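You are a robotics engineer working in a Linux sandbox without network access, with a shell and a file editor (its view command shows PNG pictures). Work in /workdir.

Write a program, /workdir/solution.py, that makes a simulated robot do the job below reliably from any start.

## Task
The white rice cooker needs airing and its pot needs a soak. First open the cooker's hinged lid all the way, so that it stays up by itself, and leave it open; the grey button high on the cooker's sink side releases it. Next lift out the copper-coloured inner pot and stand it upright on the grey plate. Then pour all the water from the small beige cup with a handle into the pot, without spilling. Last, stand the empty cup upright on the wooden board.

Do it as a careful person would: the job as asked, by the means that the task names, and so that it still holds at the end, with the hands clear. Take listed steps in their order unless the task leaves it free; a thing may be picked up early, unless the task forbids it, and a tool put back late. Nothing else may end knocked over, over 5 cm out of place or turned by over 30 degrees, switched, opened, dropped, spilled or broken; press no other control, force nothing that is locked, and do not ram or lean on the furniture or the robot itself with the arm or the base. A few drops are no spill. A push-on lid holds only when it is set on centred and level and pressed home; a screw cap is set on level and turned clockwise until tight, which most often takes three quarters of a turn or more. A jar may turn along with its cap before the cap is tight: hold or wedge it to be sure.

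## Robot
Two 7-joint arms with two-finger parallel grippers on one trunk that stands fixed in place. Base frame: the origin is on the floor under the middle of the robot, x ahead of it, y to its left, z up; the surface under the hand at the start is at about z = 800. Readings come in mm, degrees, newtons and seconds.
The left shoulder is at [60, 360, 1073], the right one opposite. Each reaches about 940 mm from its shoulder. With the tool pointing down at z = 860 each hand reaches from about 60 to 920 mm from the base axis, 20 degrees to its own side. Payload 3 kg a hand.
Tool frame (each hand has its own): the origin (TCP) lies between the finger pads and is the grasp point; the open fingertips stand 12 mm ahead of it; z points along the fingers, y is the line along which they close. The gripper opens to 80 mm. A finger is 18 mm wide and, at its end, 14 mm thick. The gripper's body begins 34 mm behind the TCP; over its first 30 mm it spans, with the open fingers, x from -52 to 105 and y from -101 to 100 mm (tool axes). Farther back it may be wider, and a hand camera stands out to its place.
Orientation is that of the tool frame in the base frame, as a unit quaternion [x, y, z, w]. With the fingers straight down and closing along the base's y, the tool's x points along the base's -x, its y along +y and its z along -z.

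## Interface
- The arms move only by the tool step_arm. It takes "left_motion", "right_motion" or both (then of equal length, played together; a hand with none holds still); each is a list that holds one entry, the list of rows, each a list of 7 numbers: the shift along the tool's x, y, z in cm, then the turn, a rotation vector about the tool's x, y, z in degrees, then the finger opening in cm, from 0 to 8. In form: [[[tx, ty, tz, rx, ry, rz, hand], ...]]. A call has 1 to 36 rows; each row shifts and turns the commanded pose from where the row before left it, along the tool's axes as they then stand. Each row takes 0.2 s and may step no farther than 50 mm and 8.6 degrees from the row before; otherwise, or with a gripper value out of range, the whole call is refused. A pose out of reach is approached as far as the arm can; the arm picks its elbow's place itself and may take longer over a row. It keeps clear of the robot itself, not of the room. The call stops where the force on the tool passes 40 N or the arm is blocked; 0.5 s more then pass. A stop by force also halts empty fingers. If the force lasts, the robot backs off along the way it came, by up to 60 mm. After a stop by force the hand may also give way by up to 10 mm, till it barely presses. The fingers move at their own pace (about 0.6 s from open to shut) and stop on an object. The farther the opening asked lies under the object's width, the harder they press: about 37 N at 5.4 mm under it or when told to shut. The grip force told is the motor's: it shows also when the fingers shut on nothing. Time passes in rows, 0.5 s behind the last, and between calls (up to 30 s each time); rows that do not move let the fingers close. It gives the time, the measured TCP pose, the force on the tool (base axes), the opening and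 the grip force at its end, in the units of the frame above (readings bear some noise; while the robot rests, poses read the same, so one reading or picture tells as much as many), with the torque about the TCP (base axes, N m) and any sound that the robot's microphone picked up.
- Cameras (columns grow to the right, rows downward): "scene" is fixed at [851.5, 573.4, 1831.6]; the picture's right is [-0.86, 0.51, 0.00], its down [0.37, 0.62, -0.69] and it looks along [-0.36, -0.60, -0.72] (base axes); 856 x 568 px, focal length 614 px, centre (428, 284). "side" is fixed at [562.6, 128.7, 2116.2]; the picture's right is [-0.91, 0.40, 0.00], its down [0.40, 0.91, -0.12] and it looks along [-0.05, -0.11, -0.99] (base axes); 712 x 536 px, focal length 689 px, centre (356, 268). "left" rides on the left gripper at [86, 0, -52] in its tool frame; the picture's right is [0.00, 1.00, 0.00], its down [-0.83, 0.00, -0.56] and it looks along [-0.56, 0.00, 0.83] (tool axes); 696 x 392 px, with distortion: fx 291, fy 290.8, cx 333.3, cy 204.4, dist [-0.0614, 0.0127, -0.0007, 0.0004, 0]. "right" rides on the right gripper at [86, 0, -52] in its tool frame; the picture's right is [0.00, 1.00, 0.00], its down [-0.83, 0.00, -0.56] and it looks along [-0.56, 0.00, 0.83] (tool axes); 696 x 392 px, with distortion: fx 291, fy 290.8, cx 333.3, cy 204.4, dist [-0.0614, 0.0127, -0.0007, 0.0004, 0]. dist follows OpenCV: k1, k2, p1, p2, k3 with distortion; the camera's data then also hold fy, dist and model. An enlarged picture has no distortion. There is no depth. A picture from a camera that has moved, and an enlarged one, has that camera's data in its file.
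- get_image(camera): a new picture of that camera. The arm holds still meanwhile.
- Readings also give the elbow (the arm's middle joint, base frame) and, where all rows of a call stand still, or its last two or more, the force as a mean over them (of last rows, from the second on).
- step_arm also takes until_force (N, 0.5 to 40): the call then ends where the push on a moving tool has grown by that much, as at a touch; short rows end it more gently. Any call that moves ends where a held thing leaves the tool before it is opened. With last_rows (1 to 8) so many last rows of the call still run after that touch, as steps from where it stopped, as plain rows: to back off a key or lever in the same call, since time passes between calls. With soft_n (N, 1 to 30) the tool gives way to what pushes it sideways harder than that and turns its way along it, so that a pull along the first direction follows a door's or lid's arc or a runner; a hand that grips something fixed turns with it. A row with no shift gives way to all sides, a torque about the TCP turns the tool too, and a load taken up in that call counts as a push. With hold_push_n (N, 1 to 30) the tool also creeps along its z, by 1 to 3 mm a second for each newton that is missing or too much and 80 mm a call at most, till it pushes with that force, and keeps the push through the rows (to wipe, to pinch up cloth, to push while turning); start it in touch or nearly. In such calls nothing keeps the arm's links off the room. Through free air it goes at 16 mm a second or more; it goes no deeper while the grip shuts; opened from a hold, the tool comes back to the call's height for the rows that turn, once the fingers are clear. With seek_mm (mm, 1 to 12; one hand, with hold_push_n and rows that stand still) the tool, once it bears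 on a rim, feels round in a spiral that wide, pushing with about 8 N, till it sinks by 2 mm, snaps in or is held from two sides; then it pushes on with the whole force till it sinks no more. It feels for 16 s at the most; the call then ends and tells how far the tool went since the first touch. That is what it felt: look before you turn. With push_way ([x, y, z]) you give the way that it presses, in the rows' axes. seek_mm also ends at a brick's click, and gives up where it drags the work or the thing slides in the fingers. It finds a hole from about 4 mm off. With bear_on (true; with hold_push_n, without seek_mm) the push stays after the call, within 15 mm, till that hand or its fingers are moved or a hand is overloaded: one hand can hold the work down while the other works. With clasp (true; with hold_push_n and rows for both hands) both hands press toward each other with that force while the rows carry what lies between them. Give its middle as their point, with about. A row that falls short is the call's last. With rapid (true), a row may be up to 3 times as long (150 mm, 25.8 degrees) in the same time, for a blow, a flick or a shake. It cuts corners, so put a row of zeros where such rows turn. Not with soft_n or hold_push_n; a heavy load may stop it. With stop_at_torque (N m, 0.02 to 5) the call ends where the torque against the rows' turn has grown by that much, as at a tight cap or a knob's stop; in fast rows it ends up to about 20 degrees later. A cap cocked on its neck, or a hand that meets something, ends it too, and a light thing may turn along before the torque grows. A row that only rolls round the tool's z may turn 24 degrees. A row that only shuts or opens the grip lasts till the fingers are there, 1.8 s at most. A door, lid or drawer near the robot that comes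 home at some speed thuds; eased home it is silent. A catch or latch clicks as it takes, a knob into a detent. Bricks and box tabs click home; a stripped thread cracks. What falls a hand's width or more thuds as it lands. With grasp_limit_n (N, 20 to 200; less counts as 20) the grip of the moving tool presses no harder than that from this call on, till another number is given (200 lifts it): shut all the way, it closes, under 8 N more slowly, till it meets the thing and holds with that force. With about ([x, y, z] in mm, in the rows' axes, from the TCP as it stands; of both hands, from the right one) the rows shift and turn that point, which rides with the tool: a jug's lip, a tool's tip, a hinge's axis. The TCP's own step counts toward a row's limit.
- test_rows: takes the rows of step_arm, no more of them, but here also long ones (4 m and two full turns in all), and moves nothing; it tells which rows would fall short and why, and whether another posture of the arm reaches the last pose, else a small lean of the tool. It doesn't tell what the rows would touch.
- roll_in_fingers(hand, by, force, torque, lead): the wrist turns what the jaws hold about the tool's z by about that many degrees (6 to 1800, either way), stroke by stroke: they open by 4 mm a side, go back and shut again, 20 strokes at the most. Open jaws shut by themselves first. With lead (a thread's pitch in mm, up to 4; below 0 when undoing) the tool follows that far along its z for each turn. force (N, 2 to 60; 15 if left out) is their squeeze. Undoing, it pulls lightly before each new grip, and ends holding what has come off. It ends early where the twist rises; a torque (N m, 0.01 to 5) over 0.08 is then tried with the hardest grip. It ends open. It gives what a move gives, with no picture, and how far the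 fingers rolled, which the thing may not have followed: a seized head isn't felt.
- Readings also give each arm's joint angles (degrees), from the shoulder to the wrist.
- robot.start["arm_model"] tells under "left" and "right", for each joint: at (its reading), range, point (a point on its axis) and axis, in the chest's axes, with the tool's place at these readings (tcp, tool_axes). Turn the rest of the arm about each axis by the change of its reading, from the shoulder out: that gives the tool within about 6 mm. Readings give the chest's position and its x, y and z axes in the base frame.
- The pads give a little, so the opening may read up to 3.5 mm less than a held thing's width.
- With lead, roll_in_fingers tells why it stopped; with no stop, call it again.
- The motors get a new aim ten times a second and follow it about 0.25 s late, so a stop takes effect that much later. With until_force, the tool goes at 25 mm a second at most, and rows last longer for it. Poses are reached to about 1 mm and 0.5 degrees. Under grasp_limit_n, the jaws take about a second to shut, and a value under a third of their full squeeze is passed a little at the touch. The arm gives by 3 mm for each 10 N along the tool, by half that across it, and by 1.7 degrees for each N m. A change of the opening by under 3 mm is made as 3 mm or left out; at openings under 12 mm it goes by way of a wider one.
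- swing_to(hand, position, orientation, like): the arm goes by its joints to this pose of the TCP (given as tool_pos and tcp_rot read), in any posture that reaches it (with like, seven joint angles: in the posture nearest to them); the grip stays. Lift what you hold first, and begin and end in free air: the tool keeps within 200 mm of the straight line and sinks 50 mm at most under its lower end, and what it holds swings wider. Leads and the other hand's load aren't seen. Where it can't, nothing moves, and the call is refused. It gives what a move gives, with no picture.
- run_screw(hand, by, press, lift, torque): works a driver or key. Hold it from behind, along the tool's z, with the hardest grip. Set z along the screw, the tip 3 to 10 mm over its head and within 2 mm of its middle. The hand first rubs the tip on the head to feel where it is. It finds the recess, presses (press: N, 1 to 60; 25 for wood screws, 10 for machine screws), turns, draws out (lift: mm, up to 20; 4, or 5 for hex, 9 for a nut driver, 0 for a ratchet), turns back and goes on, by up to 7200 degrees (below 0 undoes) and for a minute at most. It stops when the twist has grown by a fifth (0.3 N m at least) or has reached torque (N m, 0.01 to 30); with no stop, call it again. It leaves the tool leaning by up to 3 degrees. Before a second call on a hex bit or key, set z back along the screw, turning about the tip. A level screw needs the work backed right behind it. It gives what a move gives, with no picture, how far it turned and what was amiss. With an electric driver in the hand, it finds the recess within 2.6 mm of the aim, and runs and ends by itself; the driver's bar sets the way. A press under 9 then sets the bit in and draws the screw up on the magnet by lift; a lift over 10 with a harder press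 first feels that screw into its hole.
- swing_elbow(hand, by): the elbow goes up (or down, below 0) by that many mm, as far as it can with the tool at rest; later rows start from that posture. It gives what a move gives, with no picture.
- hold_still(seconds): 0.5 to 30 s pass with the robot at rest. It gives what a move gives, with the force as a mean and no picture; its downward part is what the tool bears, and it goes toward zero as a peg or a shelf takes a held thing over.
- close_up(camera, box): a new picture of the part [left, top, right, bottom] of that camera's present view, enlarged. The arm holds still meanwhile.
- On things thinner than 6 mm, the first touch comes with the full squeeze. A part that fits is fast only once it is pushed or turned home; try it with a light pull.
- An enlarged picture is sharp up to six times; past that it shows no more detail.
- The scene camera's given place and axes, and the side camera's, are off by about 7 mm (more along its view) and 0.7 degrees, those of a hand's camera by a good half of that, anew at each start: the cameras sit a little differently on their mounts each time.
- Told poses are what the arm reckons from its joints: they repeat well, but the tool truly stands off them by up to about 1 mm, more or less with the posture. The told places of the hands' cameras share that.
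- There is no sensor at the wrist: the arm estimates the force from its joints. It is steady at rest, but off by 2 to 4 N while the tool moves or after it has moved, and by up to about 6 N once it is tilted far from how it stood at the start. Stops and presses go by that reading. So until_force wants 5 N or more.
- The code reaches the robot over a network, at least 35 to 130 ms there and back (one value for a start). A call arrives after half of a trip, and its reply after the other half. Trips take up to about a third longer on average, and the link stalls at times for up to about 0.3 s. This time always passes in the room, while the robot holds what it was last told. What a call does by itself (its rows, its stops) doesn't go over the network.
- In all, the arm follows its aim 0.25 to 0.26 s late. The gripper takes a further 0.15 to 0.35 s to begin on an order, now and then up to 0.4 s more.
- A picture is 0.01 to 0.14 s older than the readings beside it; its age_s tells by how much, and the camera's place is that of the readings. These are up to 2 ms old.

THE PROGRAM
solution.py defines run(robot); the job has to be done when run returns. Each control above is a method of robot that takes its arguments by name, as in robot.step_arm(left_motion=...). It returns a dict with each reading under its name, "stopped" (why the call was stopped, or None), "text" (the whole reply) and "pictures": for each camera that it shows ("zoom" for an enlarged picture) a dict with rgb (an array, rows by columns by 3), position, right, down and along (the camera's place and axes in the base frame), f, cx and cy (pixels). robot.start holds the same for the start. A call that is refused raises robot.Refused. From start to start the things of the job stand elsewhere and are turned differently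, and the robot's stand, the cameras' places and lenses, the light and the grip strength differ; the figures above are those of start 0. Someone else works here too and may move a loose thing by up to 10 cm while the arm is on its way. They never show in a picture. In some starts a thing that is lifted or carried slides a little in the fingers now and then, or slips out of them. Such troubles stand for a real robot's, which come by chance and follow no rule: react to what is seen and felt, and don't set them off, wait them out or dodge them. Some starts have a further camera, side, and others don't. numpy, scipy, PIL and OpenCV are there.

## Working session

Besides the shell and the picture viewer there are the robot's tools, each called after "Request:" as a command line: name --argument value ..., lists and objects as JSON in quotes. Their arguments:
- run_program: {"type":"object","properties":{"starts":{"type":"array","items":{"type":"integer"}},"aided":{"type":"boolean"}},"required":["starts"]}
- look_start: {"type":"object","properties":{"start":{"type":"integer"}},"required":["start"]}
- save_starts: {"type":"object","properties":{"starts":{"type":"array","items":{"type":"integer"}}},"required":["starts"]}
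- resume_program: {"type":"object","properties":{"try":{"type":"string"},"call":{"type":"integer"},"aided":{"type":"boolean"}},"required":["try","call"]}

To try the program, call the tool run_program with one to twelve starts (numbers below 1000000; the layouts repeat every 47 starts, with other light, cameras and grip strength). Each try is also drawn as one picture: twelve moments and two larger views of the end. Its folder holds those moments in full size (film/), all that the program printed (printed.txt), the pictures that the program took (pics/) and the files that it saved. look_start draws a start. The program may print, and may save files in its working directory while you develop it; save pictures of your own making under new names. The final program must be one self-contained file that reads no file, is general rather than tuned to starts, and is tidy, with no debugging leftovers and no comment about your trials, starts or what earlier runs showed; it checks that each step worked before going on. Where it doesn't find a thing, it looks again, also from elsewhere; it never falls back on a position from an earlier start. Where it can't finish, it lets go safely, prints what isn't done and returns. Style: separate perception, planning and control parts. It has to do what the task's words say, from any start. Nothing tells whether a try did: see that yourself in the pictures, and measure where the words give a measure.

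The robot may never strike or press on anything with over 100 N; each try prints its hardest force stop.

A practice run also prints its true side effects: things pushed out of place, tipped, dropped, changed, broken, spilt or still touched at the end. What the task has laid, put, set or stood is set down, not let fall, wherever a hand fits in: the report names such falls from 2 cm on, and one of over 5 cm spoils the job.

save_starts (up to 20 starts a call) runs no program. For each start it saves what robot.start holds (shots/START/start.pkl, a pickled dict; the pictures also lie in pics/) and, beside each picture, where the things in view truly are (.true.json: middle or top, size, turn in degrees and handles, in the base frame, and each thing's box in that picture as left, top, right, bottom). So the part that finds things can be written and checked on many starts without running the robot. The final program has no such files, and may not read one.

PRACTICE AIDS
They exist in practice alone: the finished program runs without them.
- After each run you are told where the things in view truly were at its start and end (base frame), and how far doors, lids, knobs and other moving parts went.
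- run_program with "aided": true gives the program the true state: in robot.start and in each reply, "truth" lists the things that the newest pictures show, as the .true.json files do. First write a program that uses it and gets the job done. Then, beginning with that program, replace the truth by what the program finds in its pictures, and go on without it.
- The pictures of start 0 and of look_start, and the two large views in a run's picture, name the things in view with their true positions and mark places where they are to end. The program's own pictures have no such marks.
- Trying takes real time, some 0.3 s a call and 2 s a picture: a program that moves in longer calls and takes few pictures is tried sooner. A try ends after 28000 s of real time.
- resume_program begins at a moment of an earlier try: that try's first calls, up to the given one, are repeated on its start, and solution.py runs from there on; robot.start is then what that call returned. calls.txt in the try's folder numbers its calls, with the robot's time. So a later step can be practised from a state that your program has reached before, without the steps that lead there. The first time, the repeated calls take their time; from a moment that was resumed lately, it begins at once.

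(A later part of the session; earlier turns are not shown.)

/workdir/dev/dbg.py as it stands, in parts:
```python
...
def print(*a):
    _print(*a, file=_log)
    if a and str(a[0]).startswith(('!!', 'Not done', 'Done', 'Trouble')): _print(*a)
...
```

View /tmp/ends.png

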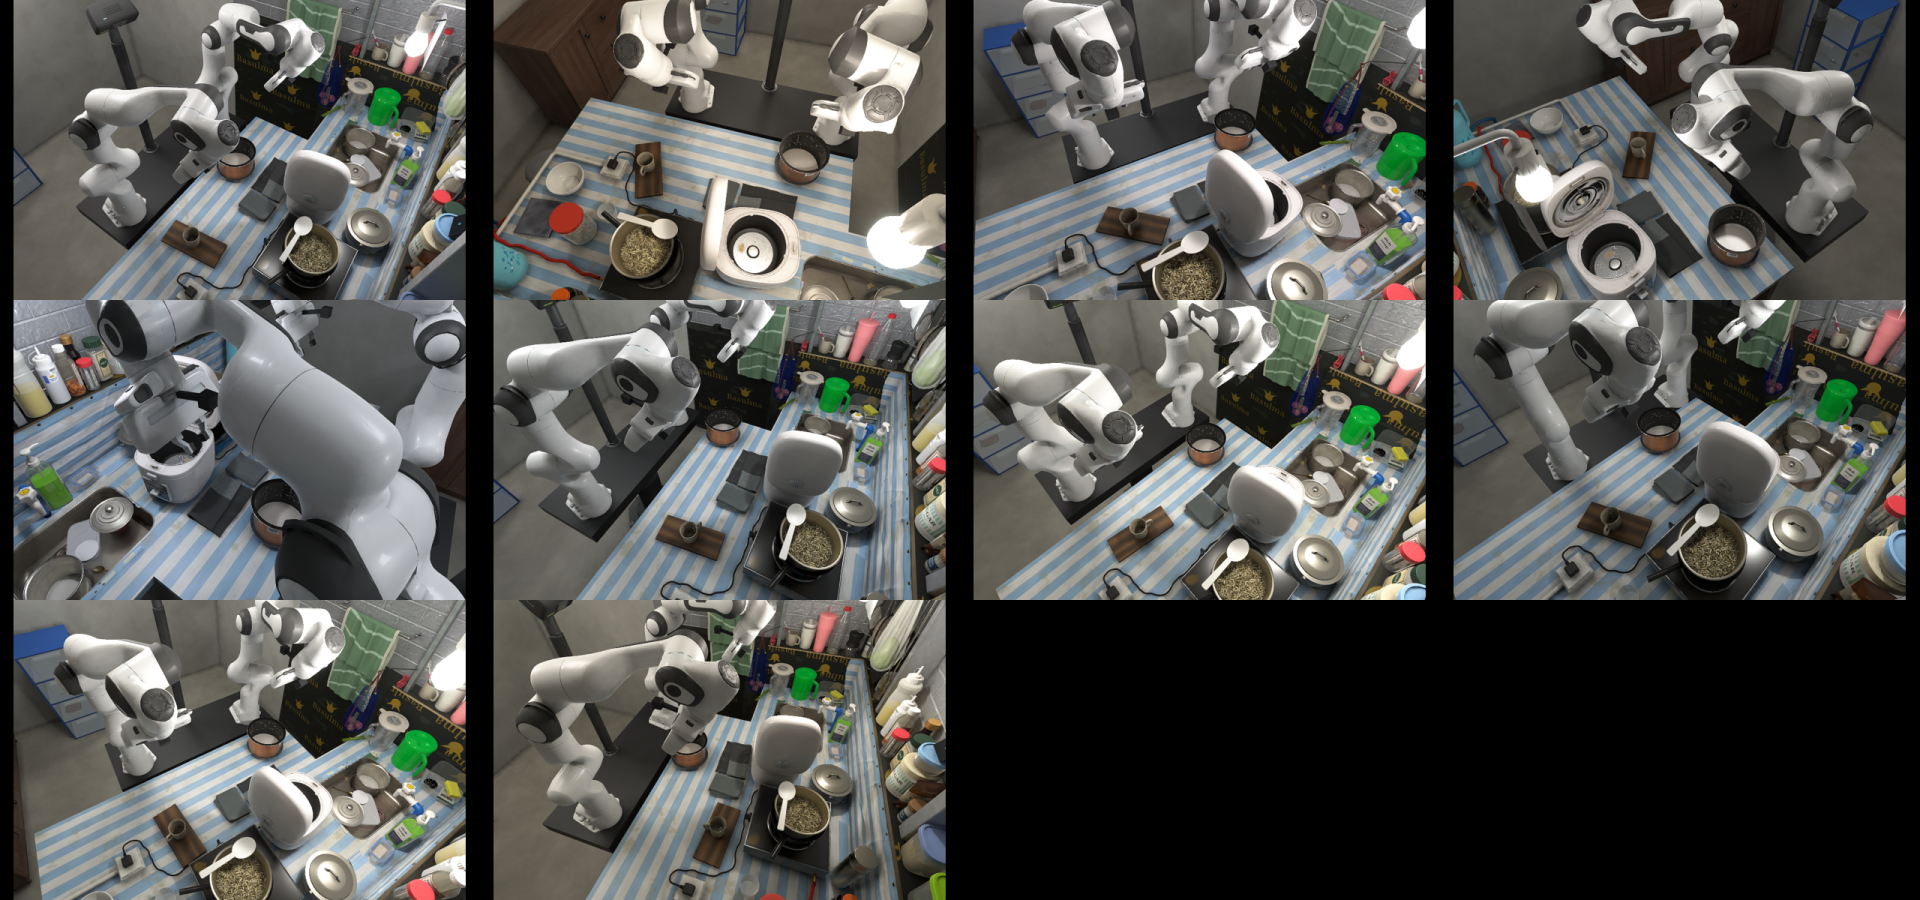

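View /workdir/runs/046_start37/film.png

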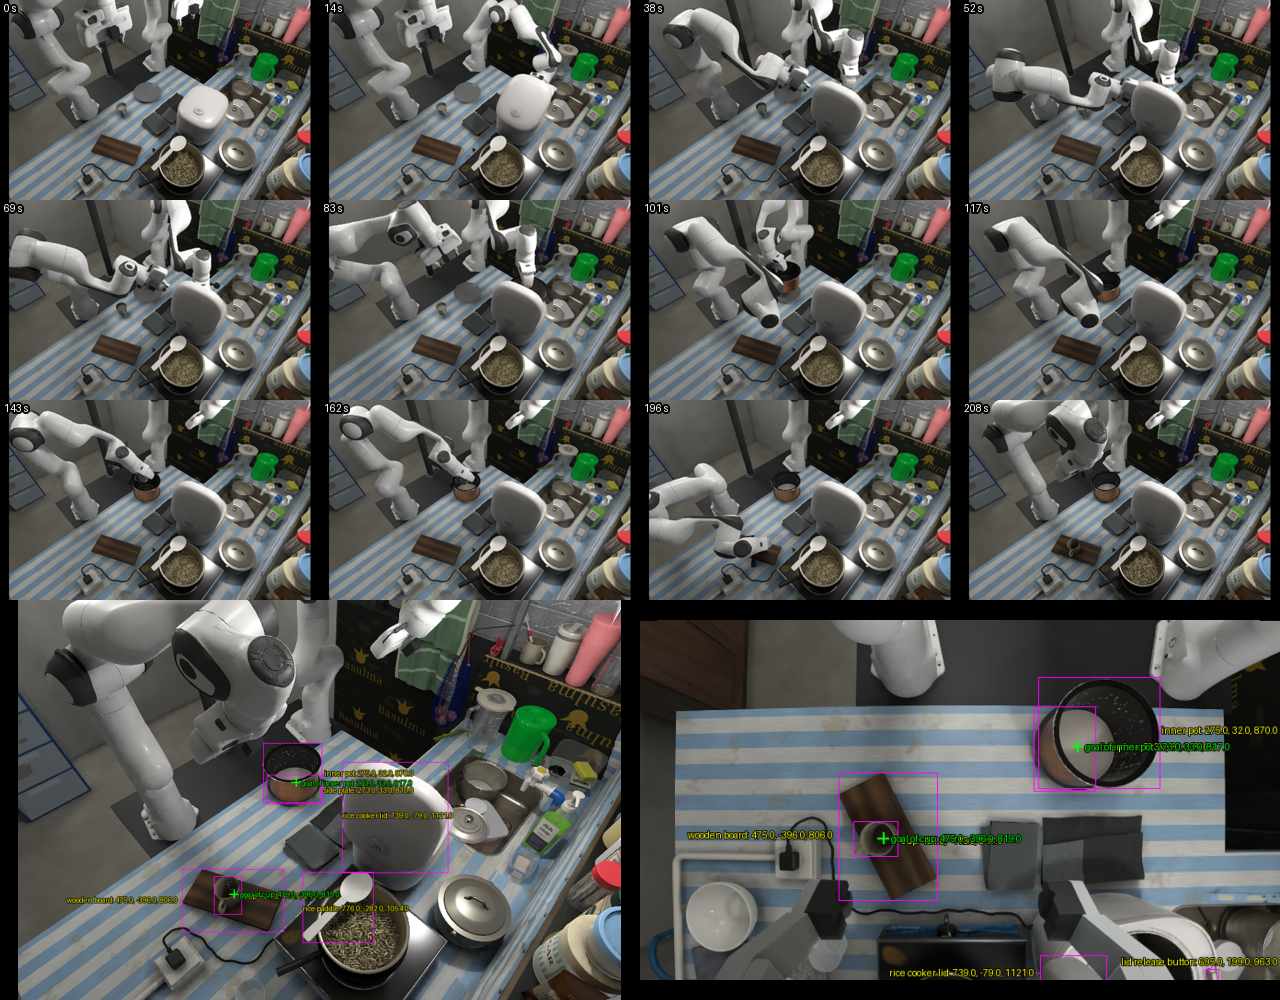

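```bash
cd /workdir && ls runs/046_start37 runs/046_start37/pics && cat runs/046_start37/calls.txt | head -56 | tr '\n' ';'; echo; cat runs/046_start39/calls.txt | tr '\n' ';'; echo; cat runs/046_start36/calls.txt | tr '\n' ';'
```

```text
runs/046_start37:
calls.txt
film
film.png
pics
printed.txt
solution.py

runs/046_start37/pics:
000_left.json
000_left.png
000_right.json
000_right.png
000_scene.json
000_scene.png
000_side.json
000_side.png
001_left.json
001_left.png
002_right.json
002_right.png
007_left.json
007_left.png
009_left.json
009_left.png
021_right.json
021_right.png
028_left.json
028_left.png
034_right.json
034_right.png
048_right.json
048_right.png
059_right.json
059_right.png
060_right.json
060_right.png
068_right.json
068_right.png
077_right.json
077_right.png
078_left.json
078_left.png
081_right.json
081_right.png
085_right.json
085_right.png
088_right.json
088_right.png
094_right.json
094_right.png
098_right.json
098_right.png
106_right.json
106_right.png
117_right.json
117_right.png
125_right.json
125_right.png
129_left.json
129_left.png
1 0.1 s get_image;2 1.0 s get_image;3 3.0 s step_arm;4 3.2 s test_rows;5 7.2 s step_arm;6 7.3 s get_image;7 10.0 s step_arm;8 10.1 s get_image;9 11.7 s step_arm;10 13.9 s step_arm;11 15.3 s step_arm;12 18.3 s step_arm;13 18.5 s test_rows;14 20.3 s step_arm;15 24.7 s swing_to;16 26.6 s step_arm;17 26.6 s get_image;18 28.1 s step_arm;19 30.0 s step_arm;20 30.8 s step_arm;21 30.9 s test_rows;22 38.2 s step_arm;23 38.3 s get_image;24 40.5 s step_arm;25 43.2 s step_arm;26 44.6 s step_arm;27 47.4 s step_arm;28 47.5 s get_image;29 48.1 s test_rows;30 51.6 s step_arm;31 53.8 s step_arm;32 55.2 s step_arm;33 56.6 s step_arm;34 58.4 s step_arm;35 60.6 s step_arm;36 62.0 s step_arm;37 63.9 s step_arm;38 66.3 s step_arm;39 66.5 s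 get_image;40 69.2 s step_arm;41 75.3 s step_arm;42 76.9 s step_arm;43 77.1 s test_rows;44 82.5 s step_arm;45 88.0 s step_arm;46 88.1 s get_image;47 88.8 s get_image;48 89.7 s test_rows;49 94.1 s step_arm;50 98.6 s step_arm;51 98.9 s test_rows;52 101.3 s step_arm;53 101.4 s get_image;54 105.6 s step_arm;55 109.0 s step_arm;56 110.4 s step_arm;
1 0.1 s get_image;2 1.0 s get_image;3 3.1 s step_arm;4 3.3 s test_rows;5 8.1 s step_arm;6 8.2 s get_image;7 10.8 s step_arm;8 11.0 s get_image;9 12.5 s step_arm;10 15.0 s step_arm;11 16.4 s step_arm;12 19.4 s step_arm;13 19.6 s test_rows;14 21.8 s step_arm;15 26.6 s swing_to;16 29.2 s step_arm;17 29.3 s get_image;18 30.9 s step_arm;19 33.5 s step_arm;20 34.3 s step_arm;21 34.5 s test_rows;22 41.8 s step_arm;23 41.9 s get_image;24 44.1 s step_arm;25 47.2 s step_arm;26 48.6 s step_arm;27 51.4 s step_arm;28 51.6 s get_image;29 52.1 s test_rows;30 54.0 s step_arm;31 56.2 s step_arm;32 57.6 s step_arm;33 59.1 s step_arm;34 60.5 s step_arm;35 62.5 s step_arm;36 64.0 s step_arm;37 65.4 s step_arm;38 67.8 s step_arm;39 68.0 s get_image;40 70.8 s step_arm;41 76.2 s step_arm;42 78.1 s step_arm;43 78.3 s test_rows;44 83.8 s step_arm;45 89.2 s step_arm;46 89.4 s get_image;47 90.1 s get_image;48 91.0 s test_rows;49 98.4 s step_arm;50 98.7 s test_rows;51 100.9 s step_arm;52 101.0 s get_image;53 105.2 s step_arm;54 108.5 s step_arm;55 109.9 s step_arm;56 113.4 s step_arm;57 113.6 s test_rows;58 121.0 s step_arm;59 121.2 s get_image;60 121.9 s get_image;61 122.2 s test_rows;62 124.6 s step_arm;63 124.7 s get_image;64 125.3 s test_rows;65 127.5 s step_arm;66 127.7 s get_image;67 128.1 s test_rows;68 134.1 s step_arm;69 134.2 s get_image;70 135.6 s step_arm;71 137.8 s step_arm;72 139.7 s step_arm;73 141.6 s step_arm;74 141.7 s get_image;75 142.3 s test_rows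;76 148.4 s step_arm;77 148.5 s get_image;78 151.0 s step_arm;79 158.4 s step_arm;80 162.5 s step_arm;81 163.0 s test_rows;82 164.6 s step_arm;83 164.7 s get_image;84 167.1 s step_arm;85 175.2 s step_arm;86 177.8 s step_arm;87 182.3 s step_arm;88 182.5 s test_rows;89 190.4 s step_arm;90 191.8 s step_arm;91 191.9 s get_image;92 193.5 s step_arm;93 200.0 s step_arm;94 201.4 s step_arm;95 204.8 s step_arm;96 205.2 s test_rows;97 210.2 s step_arm;98 210.3 s get_image;99 210.8 s test_rows;100 215.3 s step_arm;101 215.5 s get_image;
1 0.1 s get_image;2 0.9 s get_image;3 2.9 s step_arm;4 3.0 s test_rows;5 6.8 s step_arm;6 6.9 s get_image;7 9.5 s step_arm;8 9.6 s get_image;9 11.2 s step_arm;10 13.6 s step_arm;11 16.4 s step_arm;12 16.6 s test_rows;13 18.4 s step_arm;14 23.4 s swing_to;15 25.4 s step_arm;16 25.5 s get_image;17 27.0 s step_arm;18 28.6 s step_arm;19 29.4 s step_arm;20 29.6 s test_rows;21 36.9 s step_arm;22 37.0 s get_image;23 39.2 s step_arm;24 42.5 s step_arm;25 44.0 s step_arm;26 46.8 s step_arm;27 46.9 s get_image;28 47.5 s test_rows;29 49.5 s step_arm;30 51.7 s step_arm;31 53.1 s step_arm;32 54.5 s step_arm;33 56.4 s step_arm;34 58.4 s step_arm;35 59.8 s step_arm;36 61.6 s step_arm;37 64.0 s step_arm;38 64.2 s get_image;39 66.7 s step_arm;40 73.1 s step_arm;41 74.9 s step_arm;42 75.1 s test_rows;43 80.6 s step_arm;44 86.0 s step_arm;45 86.1 s get_image;46 86.9 s get_image;47 87.9 s test_rows;48 93.3 s step_arm;49 98.7 s step_arm;50 98.9 s test_rows;51 101.3 s step_arm;52 101.5 s get_image;53 105.6 s step_arm;54 109.2 s step_arm;55 110.6 s step_arm;56 114.0 s step_arm;57 114.2 s test_rows;58 117.6 s step_arm;59 117.8 s get_image;60 118.5 s get_image;61 118.7 s test_rows;62 121.4 s step_arm;63 121.5 s get_image;64 122.1 s test_rows;65 124.3 s step_arm;66 124.4 s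 get_image;67 124.8 s test_rows;68 129.5 s step_arm;69 129.6 s get_image;70 130.9 s step_arm;71 133.1 s step_arm;72 135.0 s step_arm;73 136.8 s step_arm;74 136.9 s get_image;75 137.5 s test_rows;76 143.5 s step_arm;77 143.6 s get_image;78 144.1 s test_rows;79 146.1 s step_arm;80 146.2 s get_image;81 146.6 s test_rows;82 149.3 s step_arm;83 151.6 s step_arm;84 159.2 s step_arm;85 161.8 s step_arm;86 166.2 s step_arm;87 166.5 s test_rows;88 171.3 s step_arm;89 176.1 s step_arm;90 177.5 s step_arm;91 177.7 s get_image;92 179.3 s step_arm;93 185.6 s step_arm;94 187.0 s step_arm;95 190.4 s step_arm;96 190.6 s test_rows;97 194.1 s step_arm;98 194.2 s get_image;99 194.8 s test_rows;100 198.4 s step_arm;101 198.5 s get_image;
```

```bash
cd /workdir && cp solution.py /workdir/solution_046.py && cat mk.sh && cat dev/brief.py && cat src/*dbg* 2>/dev/null | head -80; ls src dev; ./mk.sh dbg
```

```text
#!/bin/bash
cd /workdir; cat src/a_head.py src/b_see.py src/c_plan.py src/d_ctl.py > solution.py
[ "$1" = dbg ] && cat dev/dbg.py >> solution.py
[ -n "$2" ] && { echo "FAULT = '$2'.split(',')" >> solution.py; cat dev/fault.py >> solution.py; }
python3 -c "import ast;ast.parse(open('/workdir/solution.py').read())"
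import sys,re
for d in sys.argv[1:]:
    L=open(d+'/log.txt').read().split('\n')
    print('##',d)
    for i,l in enumerate(L):
        if l.startswith(('Trouble','!!','Not done','    TEST')) or 'has_slid' in l or 'passed its limit' in l or 'thud' in l: print('  ',l[:190])
dev:
brief.py
cam.py
dbg.py
dv.py
e1.py
e2.py
ends_039.png
fault.py
fing0.py
hist.py
lib.py
m.png
mont.py
pinch.py
pinch.sh
solution_v_final1.py
solution_v_final2.py
summ.py
t1.py
t10.py
t11.py
t12.py
t13.py
t14.py
t15.py
t16.py
t17.py
t18.py
t19.py
t2.py
t20.py
t3.py
t4.py
t5.py
t6.py
t7.py
t8.py
t9.py
t_cal.py
t_cal2.py

src:
a_head.py
b_see.py
c_plan.py
d_ctl.py
```

Request:
run_program --starts '[37,39,30]' --aided true

```text
start 37: the program ran to its end; ended at 193 s after 96 calls; force stops 0; side effects: none; picture: runs/047_start37/film.png
truly, at the start (base frame, mm): rice cooker lid middle [717.0, 60.0, 1016.0], turned to 1.5 degrees (shut 0.0, open 86.0); side plate middle [274.0, 34.0, 810.0], turned -18.0 degrees; cup middle [299.0, -208.0, 834.0], turned -16.0 degrees; wooden board middle [475.0, -396.0, 806.0], turned 27.0 degrees
truly, at the end (base frame, mm): rice cooker lid middle [739.0, -79.0, 1121.0], turned to 86.0 degrees (shut 0.0, open 86.0); inner pot middle [274.0, 32.0, 871.0], turned -47.0 degrees; side plate middle [273.0, 33.0, 810.0], turned -16.0 degrees; cup middle [481.0, -412.0, 846.0], turned -59.0 degrees; wooden board middle [475.0, -396.0, 806.0], turned 27.0 degrees; rice paddle middle [776.0, -282.0, 1054.0], turned 90.0 degrees; lid release button middle [695.0, 199.0, 963.0], slid to -0.0 (shut 0.0, open 5.0)
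truly, parts that move: rice cooker lid turns from 0 (shut) to 86 (open) degrees: 1.5 at the start, 1.5 to 86 on the way, 86 at the end; lid release button slides from 0 (shut) to 5 (open) mm: -0 at the start, -0 to 5 on the way, -0 at the end; cook lever slides from 0 (shut) to 14 (open) mm: -0 at the start, -0 to -0 on the way, -0 at the end; tap knob turns from 0 (shut) to 180 (open) degrees: 0 at the start, 0 to 0 on the way, 0 at the end; soap pump slides from 0 (shut) to 16 (open) mm: -0 at the start, -0 to -0 on the way, -0 at the end; right soap box clip turns from 0 (shut) to 90 (open) degrees: 60 at the start, 60 to 60 on the way, 60 at the end; stove knob turns from 0 (shut) to 160 (open) degrees: 0 at the start, 0 to 0 on the way, 0 at the end
Done.

start 39: the program ran to its end; ended at 236 s after 119 calls; force stops 0; side effects: none; picture: runs/047_start39/film.png
truly, at the start (base frame, mm): rice cooker lid middle [767.0, 110.0, 1016.0], turned to 1.5 degrees (shut 0.0, open 86.0); side plate middle [320.0, 60.0, 810.0], turned -114.0 degrees; cup middle [297.0, -293.0, 834.0], turned 4.0 degrees; wooden board middle [603.0, -301.0, 806.0], turned 86.0 degrees
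truly, at the end (base frame, mm): rice cooker lid middle [789.0, -29.0, 1121.0], turned to 86.0 degrees (shut 0.0, open 86.0); inner pot middle [320.0, 60.0, 870.0], turned 178.0 degrees; side plate middle [321.0, 60.0, 810.0], turned -116.0 degrees; cup middle [588.0, -303.0, 846.0], turned -162.0 degrees; wooden board middle [603.0, -301.0, 806.0], turned 86.0 degrees
truly, parts that move: rice cooker lid turns from 0 (shut) to 86 (open) degrees: 1.5 at the start, 1.5 to 86 on the way, 86 at the end; lid release button slides from 0 (shut) to 5 (open) mm: -0 at the start, -0 to 5 on the way, -0 at the end; cook lever slides from 0 (shut) to 14 (open) mm: -0 at the start, -0 to -0 on the way, -0 at the end; tap knob turns from 0 (shut) to 180 (open) degrees: 0 at the start, 0 to 0 on the way, 0 at the end; soap pump slides from 0 (shut) to 16 (open) mm: -0 at the start, -0 to -0 on the way, -0 at the end; right soap box clip turns from 0 (shut) to 90 (open) degrees: 60 at the start, 60 to 60 on the way, 60 at the end; stove knob turns from 0 (shut) to 160 (open) degrees: 0 at the start, 0 to 0 on the way, 0 at the end
!! MISSED 9 find_held_pot
Trouble: the pot in the hand is not to be seen.
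Done.

start 30: the program ran to its end; ended at 217 s after 110 calls; force stops 0; side effects: none; picture: runs/047_start30/film.png
truly, at the start (base frame, mm): rice cooker lid middle [767.0, 160.0, 1016.0], turned to 1.5 degrees (shut 0.0, open 86.0); side plate middle [347.0, 123.0, 810.0], turned -17.0 degrees; cup middle [287.0, -95.0, 834.0], turned 108.0 degrees; wooden board middle [439.0, -327.0, 806.0], turned -173.0 degrees
truly, at the end (base frame, mm): rice cooker lid middle [789.0, 21.0, 1121.0], turned to 86.0 degrees (shut 0.0, open 86.0); inner pot middle [345.0, 120.0, 871.0], turned -168.0 degrees; side plate middle [347.0, 121.0, 810.0], turned -18.0 degrees; cup middle [428.0, -313.0, 846.0], turned 113.0 degrees; wooden board middle [439.0, -327.0, 806.0], turned -173.0 degrees
truly, parts that move: rice cooker lid turns from 0 (shut) to 86 (open) degrees: 1.5 at the start, 1.5 to 86 on the way, 86 at the end; lid release button slides from 0 (shut) to 5 (open) mm: -0 at the start, -0 to 4.1 on the way, -0 at the end; cook lever slides from 0 (shut) to 14 (open) mm: -0 at the start, -0 to -0 on the way, -0 at the end; tap knob turns from 0 (shut) to 180 (open) degrees: 0 at the start, 0 to 0 on the way, 0 at the end; soap pump slides from 0 (shut) to 16 (open) mm: -0 at the start, -0 to -0 on the way, -0 at the end; right soap box clip turns from 0 (shut) to 90 (open) degrees: 60 at the start, 60 to 60 on the way, 60 at the end; stove knob turns from 0 (shut) to 160 (open) degrees: 0 at the start, 0 to 0 on the way, 0 at the end; pot sensor slides from 0 (shut) to 5 (open) mm: -0 at the start, -0 to -0 on the way, -0 at the end
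Trouble: the pot slipped out of the left hand.
Trouble: the pot slipped out of the left hand.
Done.
```

```bash
cd /workdir && cat dev/dbg.py; sed -n 1,200p runs/047_start39/log.txt | cut -c1-230 | sed -n 30,75p
```

```text
# ---------------------------------------------------------------- dev only
import pickle as _pk, time as _tm, traceback as _tb
np.set_printoptions(precision=1, suppress=True, linewidth=220)
DBG = []
_log = open('log.txt', 'w', buffering=1)
_print = print
def print(*a):
    _print(*a, file=_log)
    if a and str(a[0]).startswith(('!!', 'Not done', 'Done', 'Trouble')): _print(*a)
_S = {'truth': {}, 'n': 0, 'pic': None, 'depth': 0}
def _fmt(v):
    if isinstance(v, tuple): return '(' + ' '.join(_fmt(x) for x in v) + ')'
    if isinstance(v, np.ndarray): return str(np.round(v, 3).tolist()) if np.abs(v).max() <= 1.001 else str(np.round(v, 1).tolist())
    if isinstance(v, float): return '%.1f' % v
    return str(v)
def _tr(name):
    t = _S['truth'].get(name)
    if not t: return '-'
    c = np.array(t['centre'])
    if name == 'cup': c = c - 15 * heading(t['yaw'])
    return '%s yaw %s tilt %s now %s' % (_fmt(c), t.get('yaw'), t.get('tilt'), t.get('now'))
class _Robot:
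    def __init__(s, r): s._r = r; s.start = r.start; s.Refused = r.Refused; s._note(r.start)
    def _note(s, rep):
        for t in rep.get('truth', []) or []: _S['truth'][t['name']] = t
    def __getattr__(s, k):
        f = getattr(s._r, k)
        def g(**kw):
            rep = f(**kw); s._note(rep)
            if k == 'test_rows' and 'every row' not in rep['text']: print('    TEST', rep['text'][:200].replace('\n', ' '))
            if k in ('step_arm', 'swing_to'):
                side = 'left' if 'left_motion' in kw else 'right'
                heard = [l for l in rep['text'].split('\n') if 'heard' in l]
                print('  %5.1f %s %2d p%s w%.1f F%s q%s %s %s' % (rep['time'], side[0], len(kw.get(side + '_motion', [[]])[0]), np.array(rep[side + '_tool_pos']), rep[side + '_gripper_width'],
                      np.round(rep[side + '_wrist_force']).astype(int), np.round(rep[side + '_joint angles']).astype(int), (rep['stopped'] or '')[:75], heard or ''))
                if rep[side + '_grip_force'] > 10 and rep[side + '_gripper_width'] > .5 and _S['truth']:
                    w = 'cup' if rep[side + '_gripper_width'] > 40 else 'inner pot'; t = _S['truth'].get(w)
                    rel = t and (np.array(t['centre']) - rep[side + '_tool_pos']) @ Rotation.from_quat(rep[side + '_tcp_rot']).as_matrix()
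                    print('          held', _tr(w), 'in tool', rel)
            return rep
        return g
_vi = View.__init__
def _vinit(s, picture, lens=None):
    _vi(s, picture, lens); s.picture = picture; s.lens = lens
View.__init__ = _vinit
def _wrap(name, what):
    f = globals()[name]
    def g(view, *a):
        if _S['depth']: return f(view, *a)
        _S['depth'] += 1; t = _tm.time(); DBG.clear()
        try: r = f(view, *a)
        finally: _S['depth'] -= 1
        _S['n'] += 1
        print('SEE %d %s -> %s | true %s (%.1fs) %s' % (_S['n'], name, _fmt(r) if name != 'calibrate' else (r and r.shift), _tr(what), _tm.time() - t, np.round(np.hstack([np.ravel(x) for x in DBG] or [0]).astype(float), 2).tolist()))
        pl = lambda v: (type(v).__name__, tuple(v)) if hasattr(v, '_fields') else v
        _pk.dump(dict(name=name, picture=view.picture, lens=view.lens and tuple(view.lens), args=[pl(x) for x in a], result=pl(r), blank=np.packbits(np.isnan(view.colour[..., 0])), truth=dict(_S['truth'])), open('see_%02d_%s.pkl' % (_S['n'], name), 'wb'))
        t = _S['truth'].get(what)
        if t:
            c = np.array(t['centre']); got = r[0] if isinstance(r, tuple) else r
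            if what == 'cup': c = c - 15 * heading(t['yaw'])
            if name not in ('holds_water', 'find_lid_angle', 'find_cooker', 'find_front', 'calibrate', 'has_slid'):
                if got is None: print('!! MISSED', _S['n'], name)
                elif level_distance(got, c) > 15: print('!! WRONG', _S['n'], name, _fmt(got - c))
        return r
    globals()[name] = g
for _n, _w in dict(calibrate='', find_cooker='rice cooker lid', find_front='rice cooker lid', find_lid_angle='rice cooker lid', find_resting_pot='inner pot', find_held_pot='inner pot',
                   find_plate='side plate', find_cup='cup', find_board='wooden board', holds_water='cup', find_seated_pot='inner pot', find_loose_pot='inner pot', find_cup_on_something='cup', has_slid='cup').items():
    if _n in globals(): _wrap(_n, _w)
def _wrapm(name):
    f = getattr(Job, name)
    def g(s, *a, **k):
        print('==', name)
        return f(s, *a, **k)
    setattr(Job, name, g)
for _n in [n for n in vars(Job) if not n.startswith('_') and n not in ('planner', 'travel', 'park', 'watch', 'move_pot', 'look_at', 'steer_pot', 'attempt', 'next_step', 'undone', 'work', 'find_gripped_pot', 'past_cup', 'look_at_plate', 'find_button') and callable(getattr(Job, n))]: _wrapm(_n)
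_run = run
def run(robot):
    try: _run(_Robot(robot))
    except Trouble: pass
    except Exception: _tb.print_exc(file=__import__('sys').stdout)
   49.9 l 11 p[ 696.   171.6 1047.8] w11.4 F[ 2 -2 -4] q[  31   22  -17   93    7   66 -120]  
          held [762.0, 113.0, 973.0] yaw -92.0 tilt 4 now None in tool [ 1.1 87.9 75.2]
SEE 8 find_held_pot -> ([766.8, 110.8, 1032.5] [0.061, -0.047, 0.997]) | true [762.0, 113.0, 973.0] yaw -92.0 tilt 4 now None (0.4s) [0.0]
   52.5 r  6 p[ 643.9   43.7 1039.3] w25.6 F[-3 -2  1] q[  25   19   10  109 -164   23 -107]  
   54.7 r  8 p[ 678.1   61.3 1037. ] w25.6 F[-3 -1  0] q[  25   25    9  100 -163   20 -109]  
   56.1 r  2 p[ 677.6   61.1 1037.5] w5.3 F[-3 -1  2] q[  25   25   10  100 -163   20 -108]  
          held [762.0, 114.0, 972.0] yaw -92.0 tilt 4 now None in tool [  5.1 -36.  113.5]
   57.6 l  4 p[ 697.   173.8 1038.3] w11.6 F[2 1 3] q[  30   22  -17   94    7   64 -120]  
          held [762.0, 110.0, 966.0] yaw -92.0 tilt 6 now None in tool [-4.2 90.3 73.2]
   59.8 l  2 p[ 698.3  173.6 1039.9] w29.6 F[ 0 -1  1] q[  30   22  -17   94    7   64 -120]  
   62.1 l  8 p[700.  168.7 999.7] w29.6 F[0 0 0] q[  30   25  -16   96    7   60 -120]  
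   63.5 l  2 p[700.2 169.  999.4] w2.9 F[1 1 0] q[  30   25  -16   95    7   61 -120]  
          held [763.0, 110.0, 967.0] yaw -92.0 tilt 6 now None in tool [-2.  86.3 32. ]
   64.9 r  2 p[ 678.1   60.9 1037.2] w26.5 F[-2 -1  0] q[  26   25    9  100 -162   20 -109]  
   67.4 r  9 p[ 578.5    5.4 1100.2] w26.5 F[-1  1  0] q[  26    4    6  117 -149    7 -120]  
SEE 9 find_held_pot -> None | true [763.0, 110.0, 966.0] yaw -92.0 tilt 6 now None (0.4s) [0.0]
!! MISSED 9 find_held_pot
Trouble: the pot in the hand is not to be seen.
== withdraw
== withdraw
   69.2 l 35 p[700.3 168.7 993.6] w2.9 F[2 0 0] q[  30   26  -16   95    7   60 -119] stopped in row 4 (left hand): the force on the tool changed by as much as w 
          held [763.0, 110.0, 961.0] yaw -92.0 tilt 6 now None in tool [-2.2 86.3 31.4]
   70.7 l  2 p[699.8 168.2 994.1] w29.9 F[-1  0  0] q[  30   26  -15   96    8   60 -120]  
   73.9 l 13 p[ 699.5  168.1 1053.6] w29.9 F[ 0 -1 -1] q[  29   22  -15   91    6   67 -120]  
   77.0 l 12 p[ 699.8  168.8 1113.7] w29.9 F[ 0  0 -1] q[  28   21  -14   85    6   75 -119]  
== lift_pot
   77.8 r  1 p[ 578.4    5.5 1100.6] w26.5 F[-1  0 -1] q[  26    4    6  117 -150    7 -119]  
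   78.8 l  1 p[ 696.2  172.1 1106. ] w29.9 F[ 0  0 -1] q[  28   20  -15   87    5   74 -119]  
SEE 10 find_seated_pot -> ([769.3, 111.1, 986.0] [0.0, 0.0, 1.0]) | true [770.0, 113.0, 926.0] yaw -88.0 tilt 0 now None (0.2s) [0.0]
   81.2 l  7 p[ 699.4  174.9 1006.1] w29.9 F[1 0 0] q[  30   25  -16   95    7   61 -121]  
   83.8 l 13 p[699.3 174.7 994. ] w29.9 F[-1  0  2] q[  30   25  -16   96    8   60 -121] stopped in row 10 (left hand): the force on the tool changed by as much as  
   85.2 l  2 p[699.3 174.6 994.1] w11.6 F[-1  0  1] q[  30   25  -16   96    8   60 -121]  
          held [765.0, 109.0, 926.0] yaw -92.0 tilt 0 now None in tool [-4.3 92.9 67.9]
   88.0 l 11 p[ 699.2  174.6 1048.3] w11.4 F[ 2 -2 -4] q[  29   22  -15   93    6   66 -120]  
          held [763.0, 114.0, 972.0] yaw -92.0 tilt 5 now None in tool [-2.7 87.6 76.7]
SEE 11 find_held_pot -> ([768.2, 110.4, 1032.0] [0.059, -0.06, 0.996]) | true [763.0, 114.0, 972.0] yaw -92.0 tilt 5 now None (0.4s) [0.0]
   90.8 r  7 p[ 645.6   42.5 1038.9] w26.5 F[-2 -1  1] q[  25   19   10  109 -164   23 -106]  
   93.0 r  8 p[ 678.6   60.9 1034.6] w26.5 F[-4 -2  1] q[  25   25    9  100 -163   20 -109]  
   94.7 r  2 p[ 678.4   60.7 1035.4] w5.7 F[-4 -3  2] q[  25   25   10  100 -163   20 -108]  
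          held [763.0, 115.0, 971.0] yaw -91.0 tilt 5 now None in tool [  6.2 -35.  114. ]
   96.1 l  4 p[ 700.9  176.2 1036.8] w11.4 F[4 2 0] q[  29   23  -15   94    6   64 -120]  
          held [763.0, 110.0, 964.0] yaw -91.0 tilt 6 now None in tool [-8.4 89.8 73.5]
   97.5 l  2 p[ 699.4  174.8 1035.2] w29.5 F[0 0 0] q[  29   23  -15   94    6   64 -120]  
   99.6 l  7 p[ 703.2  170.8 1005. ] w29.5 F[0 1 1] q[  29   25  -14   94    7   61 -120]  
  101.0 l  2 p[ 703.6  171.3 1004.8] w2.9 F[1 2 0] q[  29   25  -14   94    7   62 -120]  
          held [764.0, 109.0, 964.0] yaw -92.0 tilt 7 now None in tool [-6.  86.8 40.3]
```

```bash
cd /workdir && grep -n -i "pour" -A28 runs/047_start37/log.txt | cut -c1-260 | head -70
```

```text
91:== pour
92-  144.1 r 23 p[ 279.5    6.8 1012.9] w67.7 F[ 0 -1 -1] q[ 68 -24 -12 159  36  27 -73]  
93-          held [279.6, 6.6, 995.0] yaw -104.0 tilt 0 now None in tool [21.   6.1  8.6]
94-== find_pot_under_cup
95-== check_grip
96-SEE 21 has_slid -> False | true [279.6, 6.6, 995.0] yaw -104.0 tilt 0 now None (0.0s) [0.0]
97-SEE 22 find_resting_pot -> ([271.2, 34.2, 928.7] [0.0, 0.0, 1.0]) | true [274.0, 32.0, 871.0] yaw -47.0 tilt 1 now None (0.2s) [0.0]
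98-  146.3 r  6 p[274.9  13.3 984.9] w67.7 F[ 0 -1 -1] q[ 73 -19 -14 159  42  22 -79]  
99-          held [274.6, 13.6, 968.0] yaw -104.0 tilt 1 now None in tool [20.1  6.2  8. ]
100-  155.3 r 35 p[269.3  45.  995. ] w67.0 F[-1 -1 -4] q[ 36  48  52  90 -43 140  -2]  
101-          held [279.8, 25.1, 1014.0] yaw 157.0 tilt 107 now None in tool [21.5  5.6  8.7]
102-  158.0 r 10 p[269.1  45.  995. ] w67.0 F[-1  0 -3] q[ 36  48  52  90 -43 140  -2]  
103-          held [279.8, 25.1, 1014.0] yaw 157.0 tilt 107 now None in tool [21.5  5.5  8.7]
104-  162.4 r 19 p[274.7  12.9 985.5] w67.0 F[ 0 -1  0] q[-58  55 102 157 -61  33  -6]  
105-          held [275.6, 12.6, 968.0] yaw -104.0 tilt 0 now None in tool [21.1  5.1  8.1]
106-== stand_cup
107-== carry_cup
108-  170.4 r 36 p[ 472.  -392.3  887.1] w67.0 F[-2  0  0] q[ -91   81   88  129  -56   92 -108]  
109-          held [472.3, -394.1, 870.0] yaw -59.0 tilt 0 now None in tool [21.6  7.3  7.3]
110-  171.8 r  4 p[ 471.6 -393.3  904.1] w67.0 F[0 0 0] q[ -92   80   90  129  -54   94 -108]  
111-          held [471.3, -395.1, 887.0] yaw -59.0 tilt 0 now None in tool [21.1  7.8  7.6]
112-== find_board_under_cup
113-SEE 23 find_board -> ([480.0, -394.0, 812.0] 27) | true [475.0, -396.0, 806.0] yaw 27.0 tilt 0 now None (0.2s) [0.0]
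114-  173.6 r  4 p[ 473.5 -398.5  904.7] w67.0 F[-2  0 -1] q[ -92   80   90  129  -54   94 -109]  
115-          held [473.3, -400.1, 887.0] yaw -59.0 tilt 0 now None in tool [21.3  7.6  8.3]
116-  180.2 r 35 p[ 473.2 -397.6  863.6] w67.0 F[ 0 -1  2] q[ -91   82   85  129  -58   91 -110] stopped in row 30 (right hand): the force on the tool changed by as much as 
117-          held [473.3, -399.1, 846.0] yaw -59.0 tilt 0 now None in tool [21.4  7.3  8.1]
118-  181.6 r  2 p[ 473.2 -397.6  863.6] w79.9 F[ 0 -1  2] q[ -91   82   85  129  -58   91 -110]  
119-  185.0 r 14 p[ 472.7 -397.3  933.6] w79.9 F[0 0 0] q[ -92   79   94  128  -51   96 -108]  
```

```bash
cd /workdir && cat > solution.py <<'EOF'
def run(robot):
    print(robot.start["text"][:1500])
EOF
```

```text
(no output)
```

Request:
resume_program --try "046_start37" --call 80 --aided true

```text
start 37: the program ran to its end; ended at 154 s after 0 calls; force stops 0; side effects: cup tipped; cup is still touched; picture: runs/048_start37/film.png
truly, at the start (base frame, mm): rice cooker lid middle [717.0, 60.0, 1016.0], turned to 1.5 degrees (shut 0.0, open 86.0); side plate middle [274.0, 34.0, 810.0], turned -18.0 degrees; cup middle [299.0, -208.0, 834.0], turned -16.0 degrees; wooden board middle [475.0, -396.0, 806.0], turned 27.0 degrees
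truly, at the end (base frame, mm): rice cooker lid middle [739.0, -79.0, 1121.0], turned to 86.0 degrees (shut 0.0, open 86.0); inner pot middle [275.0, 32.0, 870.0], turned -32.0 degrees; side plate middle [273.0, 33.0, 810.0], turned -16.0 degrees; cup middle [267.0, 26.0, 1012.0], turned 162.0 degrees; wooden board middle [475.0, -396.0, 806.0], turned 27.0 degrees; plush cloth middle [518.0, 72.0, 806.0], its own corners [[429.0, 191.0, 803.0], [433.0, -43.0, 804.0], [495.0, -46.0, 808.0], [468.0, 189.0, 809.0]], 58% lying open; hand towel middle [519.0, -117.0, 811.0], its own corners [[440.0, -163.0, 803.0], [450.0, -168.0, 808.0], [454.0, -185.0, 809.0], [441.0, -161.0, 821.0]], 29% lying open; lid release button middle [695.0, 199.0, 963.0], slid to -0.0 (shut 0.0, open 5.0)
truly, parts that move: rice cooker lid turns from 0 (shut) to 86 (open) degrees: 1.5 at the start, 1.5 to 86 on the way, 86 at the end; lid release button slides from 0 (shut) to 5 (open) mm: -0 at the start, -0 to 5 on the way, -0 at the end; cook lever slides from 0 (shut) to 14 (open) mm: -0 at the start, -0 to -0 on the way, -0 at the end; tap knob turns from 0 (shut) to 180 (open) degrees: 0 at the start, 0 to 0 on the way, 0 at the end; soap pump slides from 0 (shut) to 16 (open) mm: -0 at the start, -0 to -0 on the way, -0 at the end; right soap box clip turns from 0 (shut) to 90 (open) degrees: 60 at the start, 60 to 60 on the way, 60 at the end; stove knob turns from 0 (shut) to 160 (open) degrees: 0 at the start, 0 to 0 on the way, 0 at the end
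time: 153.5
left_tool_pos: [450.6, 258.6, 1310.0]
left_tcp_rot: [0.0, 0.957, 0.002, -0.292]
left_wrist_force: [0.1, -0.8, 0.6]
left_moment: [0.1, 0.14, -0.15]
left_gripper_width: 30.0
left_grip_force: 0.1
left_joint angles: [6.4, -1.3, 4.0, 82.8, 7.7, 131.8, 13.7]
left_elbow: [134.0, 345.8, 1391.0]
right_tool_pos: [270.3, 42.7, 993.2]
right_tcp_rot: [0.613, -0.511, 0.463, 0.385]
right_wrist_force: [-0.7, 0.1, -4.1]
right_moment: [-0.28, 0.1, 0.0]
right_gripper_width: 67.3
right_grip_force: 35.3
right_joint angles: [45.9, 37.6, 36.5, 94.5, -37.3, 129.9, -9.9]
right_elbow: [195.0, -150.1, 1283.1]
right hand out of reach, approached as far as the arm can: row 34 (row 34: the arm would meet the other arm; short by 2.0 mm and 3.0 degrees)
right joints allow a turn about the tool's z of: [0.0, -250.0]
chest position: [-0.0, 0.1, 1072.8]
chest axes: [[1.0, 0.0, 0.0], [0.0, 1.0, 0.0], [0.0, 0.0, 1.0]]
```

Request:
resume_program --try "046_start39" --call 79 --aided true

```text
start 39: the program ran to its end; ended at 158 s after 0 calls; force stops 0; side effects: cup tipped; cup is still touched; picture: runs/049_start39/film.png
truly, at the start (base frame, mm): rice cooker lid middle [767.0, 110.0, 1016.0], turned to 1.5 degrees (shut 0.0, open 86.0); side plate middle [320.0, 60.0, 810.0], turned -114.0 degrees; cup middle [297.0, -293.0, 834.0], turned 4.0 degrees; wooden board middle [603.0, -301.0, 806.0], turned 86.0 degrees
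truly, at the end (base frame, mm): rice cooker lid middle [789.0, -29.0, 1121.0], turned to 86.0 degrees (shut 0.0, open 86.0); inner pot middle [315.0, 63.0, 871.0], turned 178.0 degrees; side plate middle [320.0, 60.0, 810.0], turned -115.0 degrees; cup middle [307.0, 57.0, 1008.0], turned 166.0 degrees; wooden board middle [603.0, -301.0, 806.0], turned 86.0 degrees; plush cloth middle [568.0, 122.0, 806.0], its own corners [[479.0, 241.0, 803.0], [483.0, 7.0, 804.0], [545.0, 4.0, 808.0], [518.0, 239.0, 809.0]], 58% lying open; hand towel middle [569.0, -67.0, 811.0], its own corners [[490.0, -113.0, 803.0], [500.0, -118.0, 808.0], [504.0, -135.0, 809.0], [491.0, -111.0, 821.0]], 29% lying open
truly, parts that move: rice cooker lid turns from 0 (shut) to 86 (open) degrees: 1.5 at the start, 1.5 to 86 on the way, 86 at the end; lid release button slides from 0 (shut) to 5 (open) mm: -0 at the start, -0 to 5 on the way, -0 at the end; cook lever slides from 0 (shut) to 14 (open) mm: -0 at the start, -0 to -0 on the way, -0 at the end; tap knob turns from 0 (shut) to 180 (open) degrees: 0 at the start, 0 to 0 on the way, 0 at the end; soap pump slides from 0 (shut) to 16 (open) mm: -0 at the start, -0 to -0 on the way, -0 at the end; right soap box clip turns from 0 (shut) to 90 (open) degrees: 60 at the start, 60 to 60 on the way, 60 at the end; stove knob turns from 0 (shut) to 160 (open) degrees: 0 at the start, 0 to 0 on the way, 0 at the end
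time: 158.4
left_tool_pos: [451.0, 260.0, 1308.1]
left_tcp_rot: [-0.001, 0.957, 0.0, -0.292]
left_wrist_force: [0.2, 0.9, 1.3]
left_moment: [-0.12, -0.11, 0.35]
left_gripper_width: 29.9
left_grip_force: 0.0
left_joint angles: [14.1, -1.4, -3.7, 83.1, 7.6, 131.5, 13.8]
left_elbow: [134.0, 347.1, 1390.9]
right_tool_pos: [302.9, 71.5, 991.3]
right_tcp_rot: [0.7, -0.408, 0.506, 0.295]
right_wrist_force: [1.3, -0.8, 1.9]
right_moment: [0.3, 0.29, 0.04]
right_gripper_width: 65.9
right_grip_force: 22.3
right_joint angles: [76.4, 28.7, 2.1, 101.3, -42.4, 110.6, -32.1]
right_elbow: [110.2, -142.0, 1311.2]
right hand out of reach, approached as far as the arm can: row 34 (row 34: the arm would meet the other arm; short by 2.0 mm and 3.0 degrees)
right joints allow a turn about the tool's z of: [10.0, -180.0]
chest position: [0.1, 0.0, 1073.0]
chest axes: [[1.0, 0.0, 0.0], [0.0, 1.0, 0.0], [0.0, 0.0, 1.0]]
```

```bash
cd /workdir && ./mk.sh && cmp solution.py solution_046.py && echo restored
```

```text
restored
```

```bash
cd /workdir && grep -n "def fit_pot" -A22 src/b_see.py; cat dev/dv.py | head -60; grep -n "slipped" -B8 runs/047_start30/log.txt | cut -c1-200
```

```text
280:def fit_pot(view, pot, spread, least_share=0.24):
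281-    """The pot's rim and axis, refined from a close guess; None unless a dark mouth shows there."""
282-    def pose(v):
283-        return Pot(pot.rim + v[:3], unit(pot.axis + np.radians([*v[3:], 0])))
284-
285-    found, share = fit_outline(view, lambda v: circle(pose(v).rim, POT_R, 96, pose(v).axis), np.zeros(5),
286-                               spread, (5, 3, 1.5), 0.3, 1)
287-    pot = pose(found)
288-    mouth = view.colours(np.vstack([circle(pot.rim, r, 36, pot.axis).points for r in (75, 92)]))[:, 0]
289-    mouth = mouth[np.isfinite(mouth)]
290-    return pot if share > least_share and len(mouth) > 12 and np.median(mouth) < -0.8 else None
291-
292-
293-def find_resting_pot(view, near, reach):
294-    """The pot that stands level, with its rim at the height of near.
295-
296-    Less of its rim needs to show if the best match of all is just where the pot was expected.
297-    """
298-    rim = near
299-    for step in (2.0, 1.0):
300-        shift, _ = best_shift(view, circle(rim, POT_R, 48), level_grid(np.zeros(3), reach, step), 0.6, 1)
301-        rim, reach = rim + shift, 2 * step
302-    return fit_pot(view, Pot(rim, UP), [5, 5, 1, 1, 1], 0.14 if level_distance(rim, near) < 8 else 0.24)
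import sys,pickle,time,json,glob,os
exec(open('/workdir/src/a_head.py').read()+open('/workdir/src/b_see.py').read())
DBG=[]
sys.path.insert(0,'/workdir/dev'); import mont,cam
np.set_printoptions(precision=2,suppress=True,linewidth=200)
def mklens(pic,w=80):
    return calibrate(View(pic),w)
def shot(s):
    d=pickle.load(open(f'/workdir/shots/{s}/start.pkl','rb')); th={}
    for f in glob.glob(f'/workdir/shots/{s}/pics/*.true.json'):
        for t in json.load(open(f))['things']: th[t['name']]=t
    return d,th
def draw(pic,v,*outs,k=2):
    im=cv2.resize(np.ascontiguousarray(pic['rgb'][:,:,::-1]),None,fx=k,fy=k,interpolation=cv2.INTER_CUBIC)
    for o,col in zip(outs,[(0,0,255),(0,255,0),(255,0,255),(255,255,0),(0,255,255)]*5):
        for u in v.project(o.points if hasattr(o,'points') else o):
            if np.isfinite(u).all() and np.abs(u).max()<3000: cv2.circle(im,tuple(np.round((u*k+(k-1)/2)*16).astype(int)),22,col,-1,cv2.LINE_AA,4)
    return im

NT=dict(Lens=Lens,Cooker=Cooker,Pot=Pot,Cup=Cup,Board=Board)
def unp(x): return NT[x[0]](*x[1]) if isinstance(x,tuple) and len(x)==2 and isinstance(x[0],str) else x
def loadsee(f):
    d=pickle.load(open(f,'rb')); d['args']=[unp(a) for a in d['args']]; d['result']=unp(d['result']); d['f']=f.replace('runs/','').replace('.pkl','').replace('/see','').replace('start','s')
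    d['view']=View(d['picture'],d['lens'] and Lens(*d['lens']))
    if 'blank' in d: c=d['view'].colour; c[np.unpackbits(d['blank'])[:c[...,0].size].reshape(c.shape[:2])>0]=np.nan
    return d
def sees(name,pat='runs/0*'):
    for f in sorted(glob.glob(f'{pat}/see_*_{name}.pkl')): yield loadsee(f)
def tcup(d):
    t=d['truth']['cup']; c=np.array(t['centre']); return at_height(c-15*heading(t['yaw']),c[2]+34)
def crop(d,p,r,size=200,label=True):
    u=d['view'].project(p); im=np.ascontiguousarray(d['picture']['rgb'][:,:,::-1])
    c=cv2.resize(cv2.getRectSubPix(im,(2*r,2*r),tuple(map(float,np.nan_to_num(u)))),(size,size),interpolation=cv2.INTER_CUBIC)
    if label: cv2.putText(c,d['f'][:11],(2,12),0,0.45,(0,0,255),1)
    return c
23-   37.3 l 33 p[ 698.5  225.  1105.8] w30.0 F[ 0 -1  0] q[  24   18  -14   90    4   72 -124]  
24-SEE 7 find_seated_pot -> ([768.2, 161.6, 986.0] [0.0, 0.0, 1.0]) | true [767.0, 162.0, 926.0] yaw -91.0 tilt 0 now None (0.2s) [0.0]
25-   39.5 l  7 p[ 699.1  225.3 1005.6] w30.0 F[-1 -1  1] q[  22   22  -12   99    6   60 -124]  
26-   42.5 l 13 p[699.1 225.  993.6] w30.0 F[-1 -1  2] q[  25   23  -14  100    7   58 -125] stopped in row 12 (left hand): the force on the tool changed by as much as  
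27-   43.9 l  2 p[699.1 225.4 993.8] w11.6 F[-1  1  2] q[  25   23  -14  100    7   58 -125]  
28-          held [766.0, 160.0, 926.0] yaw -92.0 tilt 0 now None in tool [-2.7 93.2 68.2]
29-   46.3 l 11 p[ 699.1  224.9 1048. ] w0.0 F[ 0  1 -1] q[  24   20  -14   96    6   65 -124] stopped in row 11 (left hand): the held thing left the tool; the commanded  
30-   47.8 l  2 p[ 699.1  224.9 1047.7] w30.0 F[ 0  0 -1] q[  24   20  -14   96    6   65 -124]  
31:Trouble: the pot slipped out of the left hand.
--
36-   51.8 r  1 p[ 578.2   60.2 1101.2] w26.2 F[ 3 -2 -1] q[  19    8   18  114 -130   11 -139]  
37-SEE 8 find_seated_pot -> ([763.8, 163.6, 986.0] [0.0, 0.0, 1.0]) | true [763.0, 163.0, 926.0] yaw -92.0 tilt 0 now None (0.2s) [0.0]
38-   54.0 l  7 p[ 694.6  228.1 1005.9] w30.0 F[-1  0  0] q[  23   21  -12  100    6   59 -124]  
39-   56.9 l 13 p[694.9 227.7 993.8] w30.0 F[0 0 1] q[  23   22  -12  101    5   58 -124] stopped in row 12 (left hand): the force on the tool changed by as much as  
40-   58.3 l  2 p[695.2 228.  993.8] w11.6 F[1 0 1] q[  23   22  -12  101    5   58 -124]  
41-          held [763.0, 163.0, 926.0] yaw -92.0 tilt 0 now None in tool [-1.9 94.  67.7]
42-   61.1 l 11 p[ 694.3  228.4 1048.8] w0.0 F[ 0  0 -1] q[  22   19  -12   97    4   64 -124] stopped in row 11 (left hand): the held thing left the tool; the commanded  
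43-   62.5 l  2 p[ 694.4  228.4 1048.8] w30.0 F[ 0  0 -1] q[  22   19  -12   97    4   64 -124]  
44:Trouble: the pot slipped out of the left hand.
```

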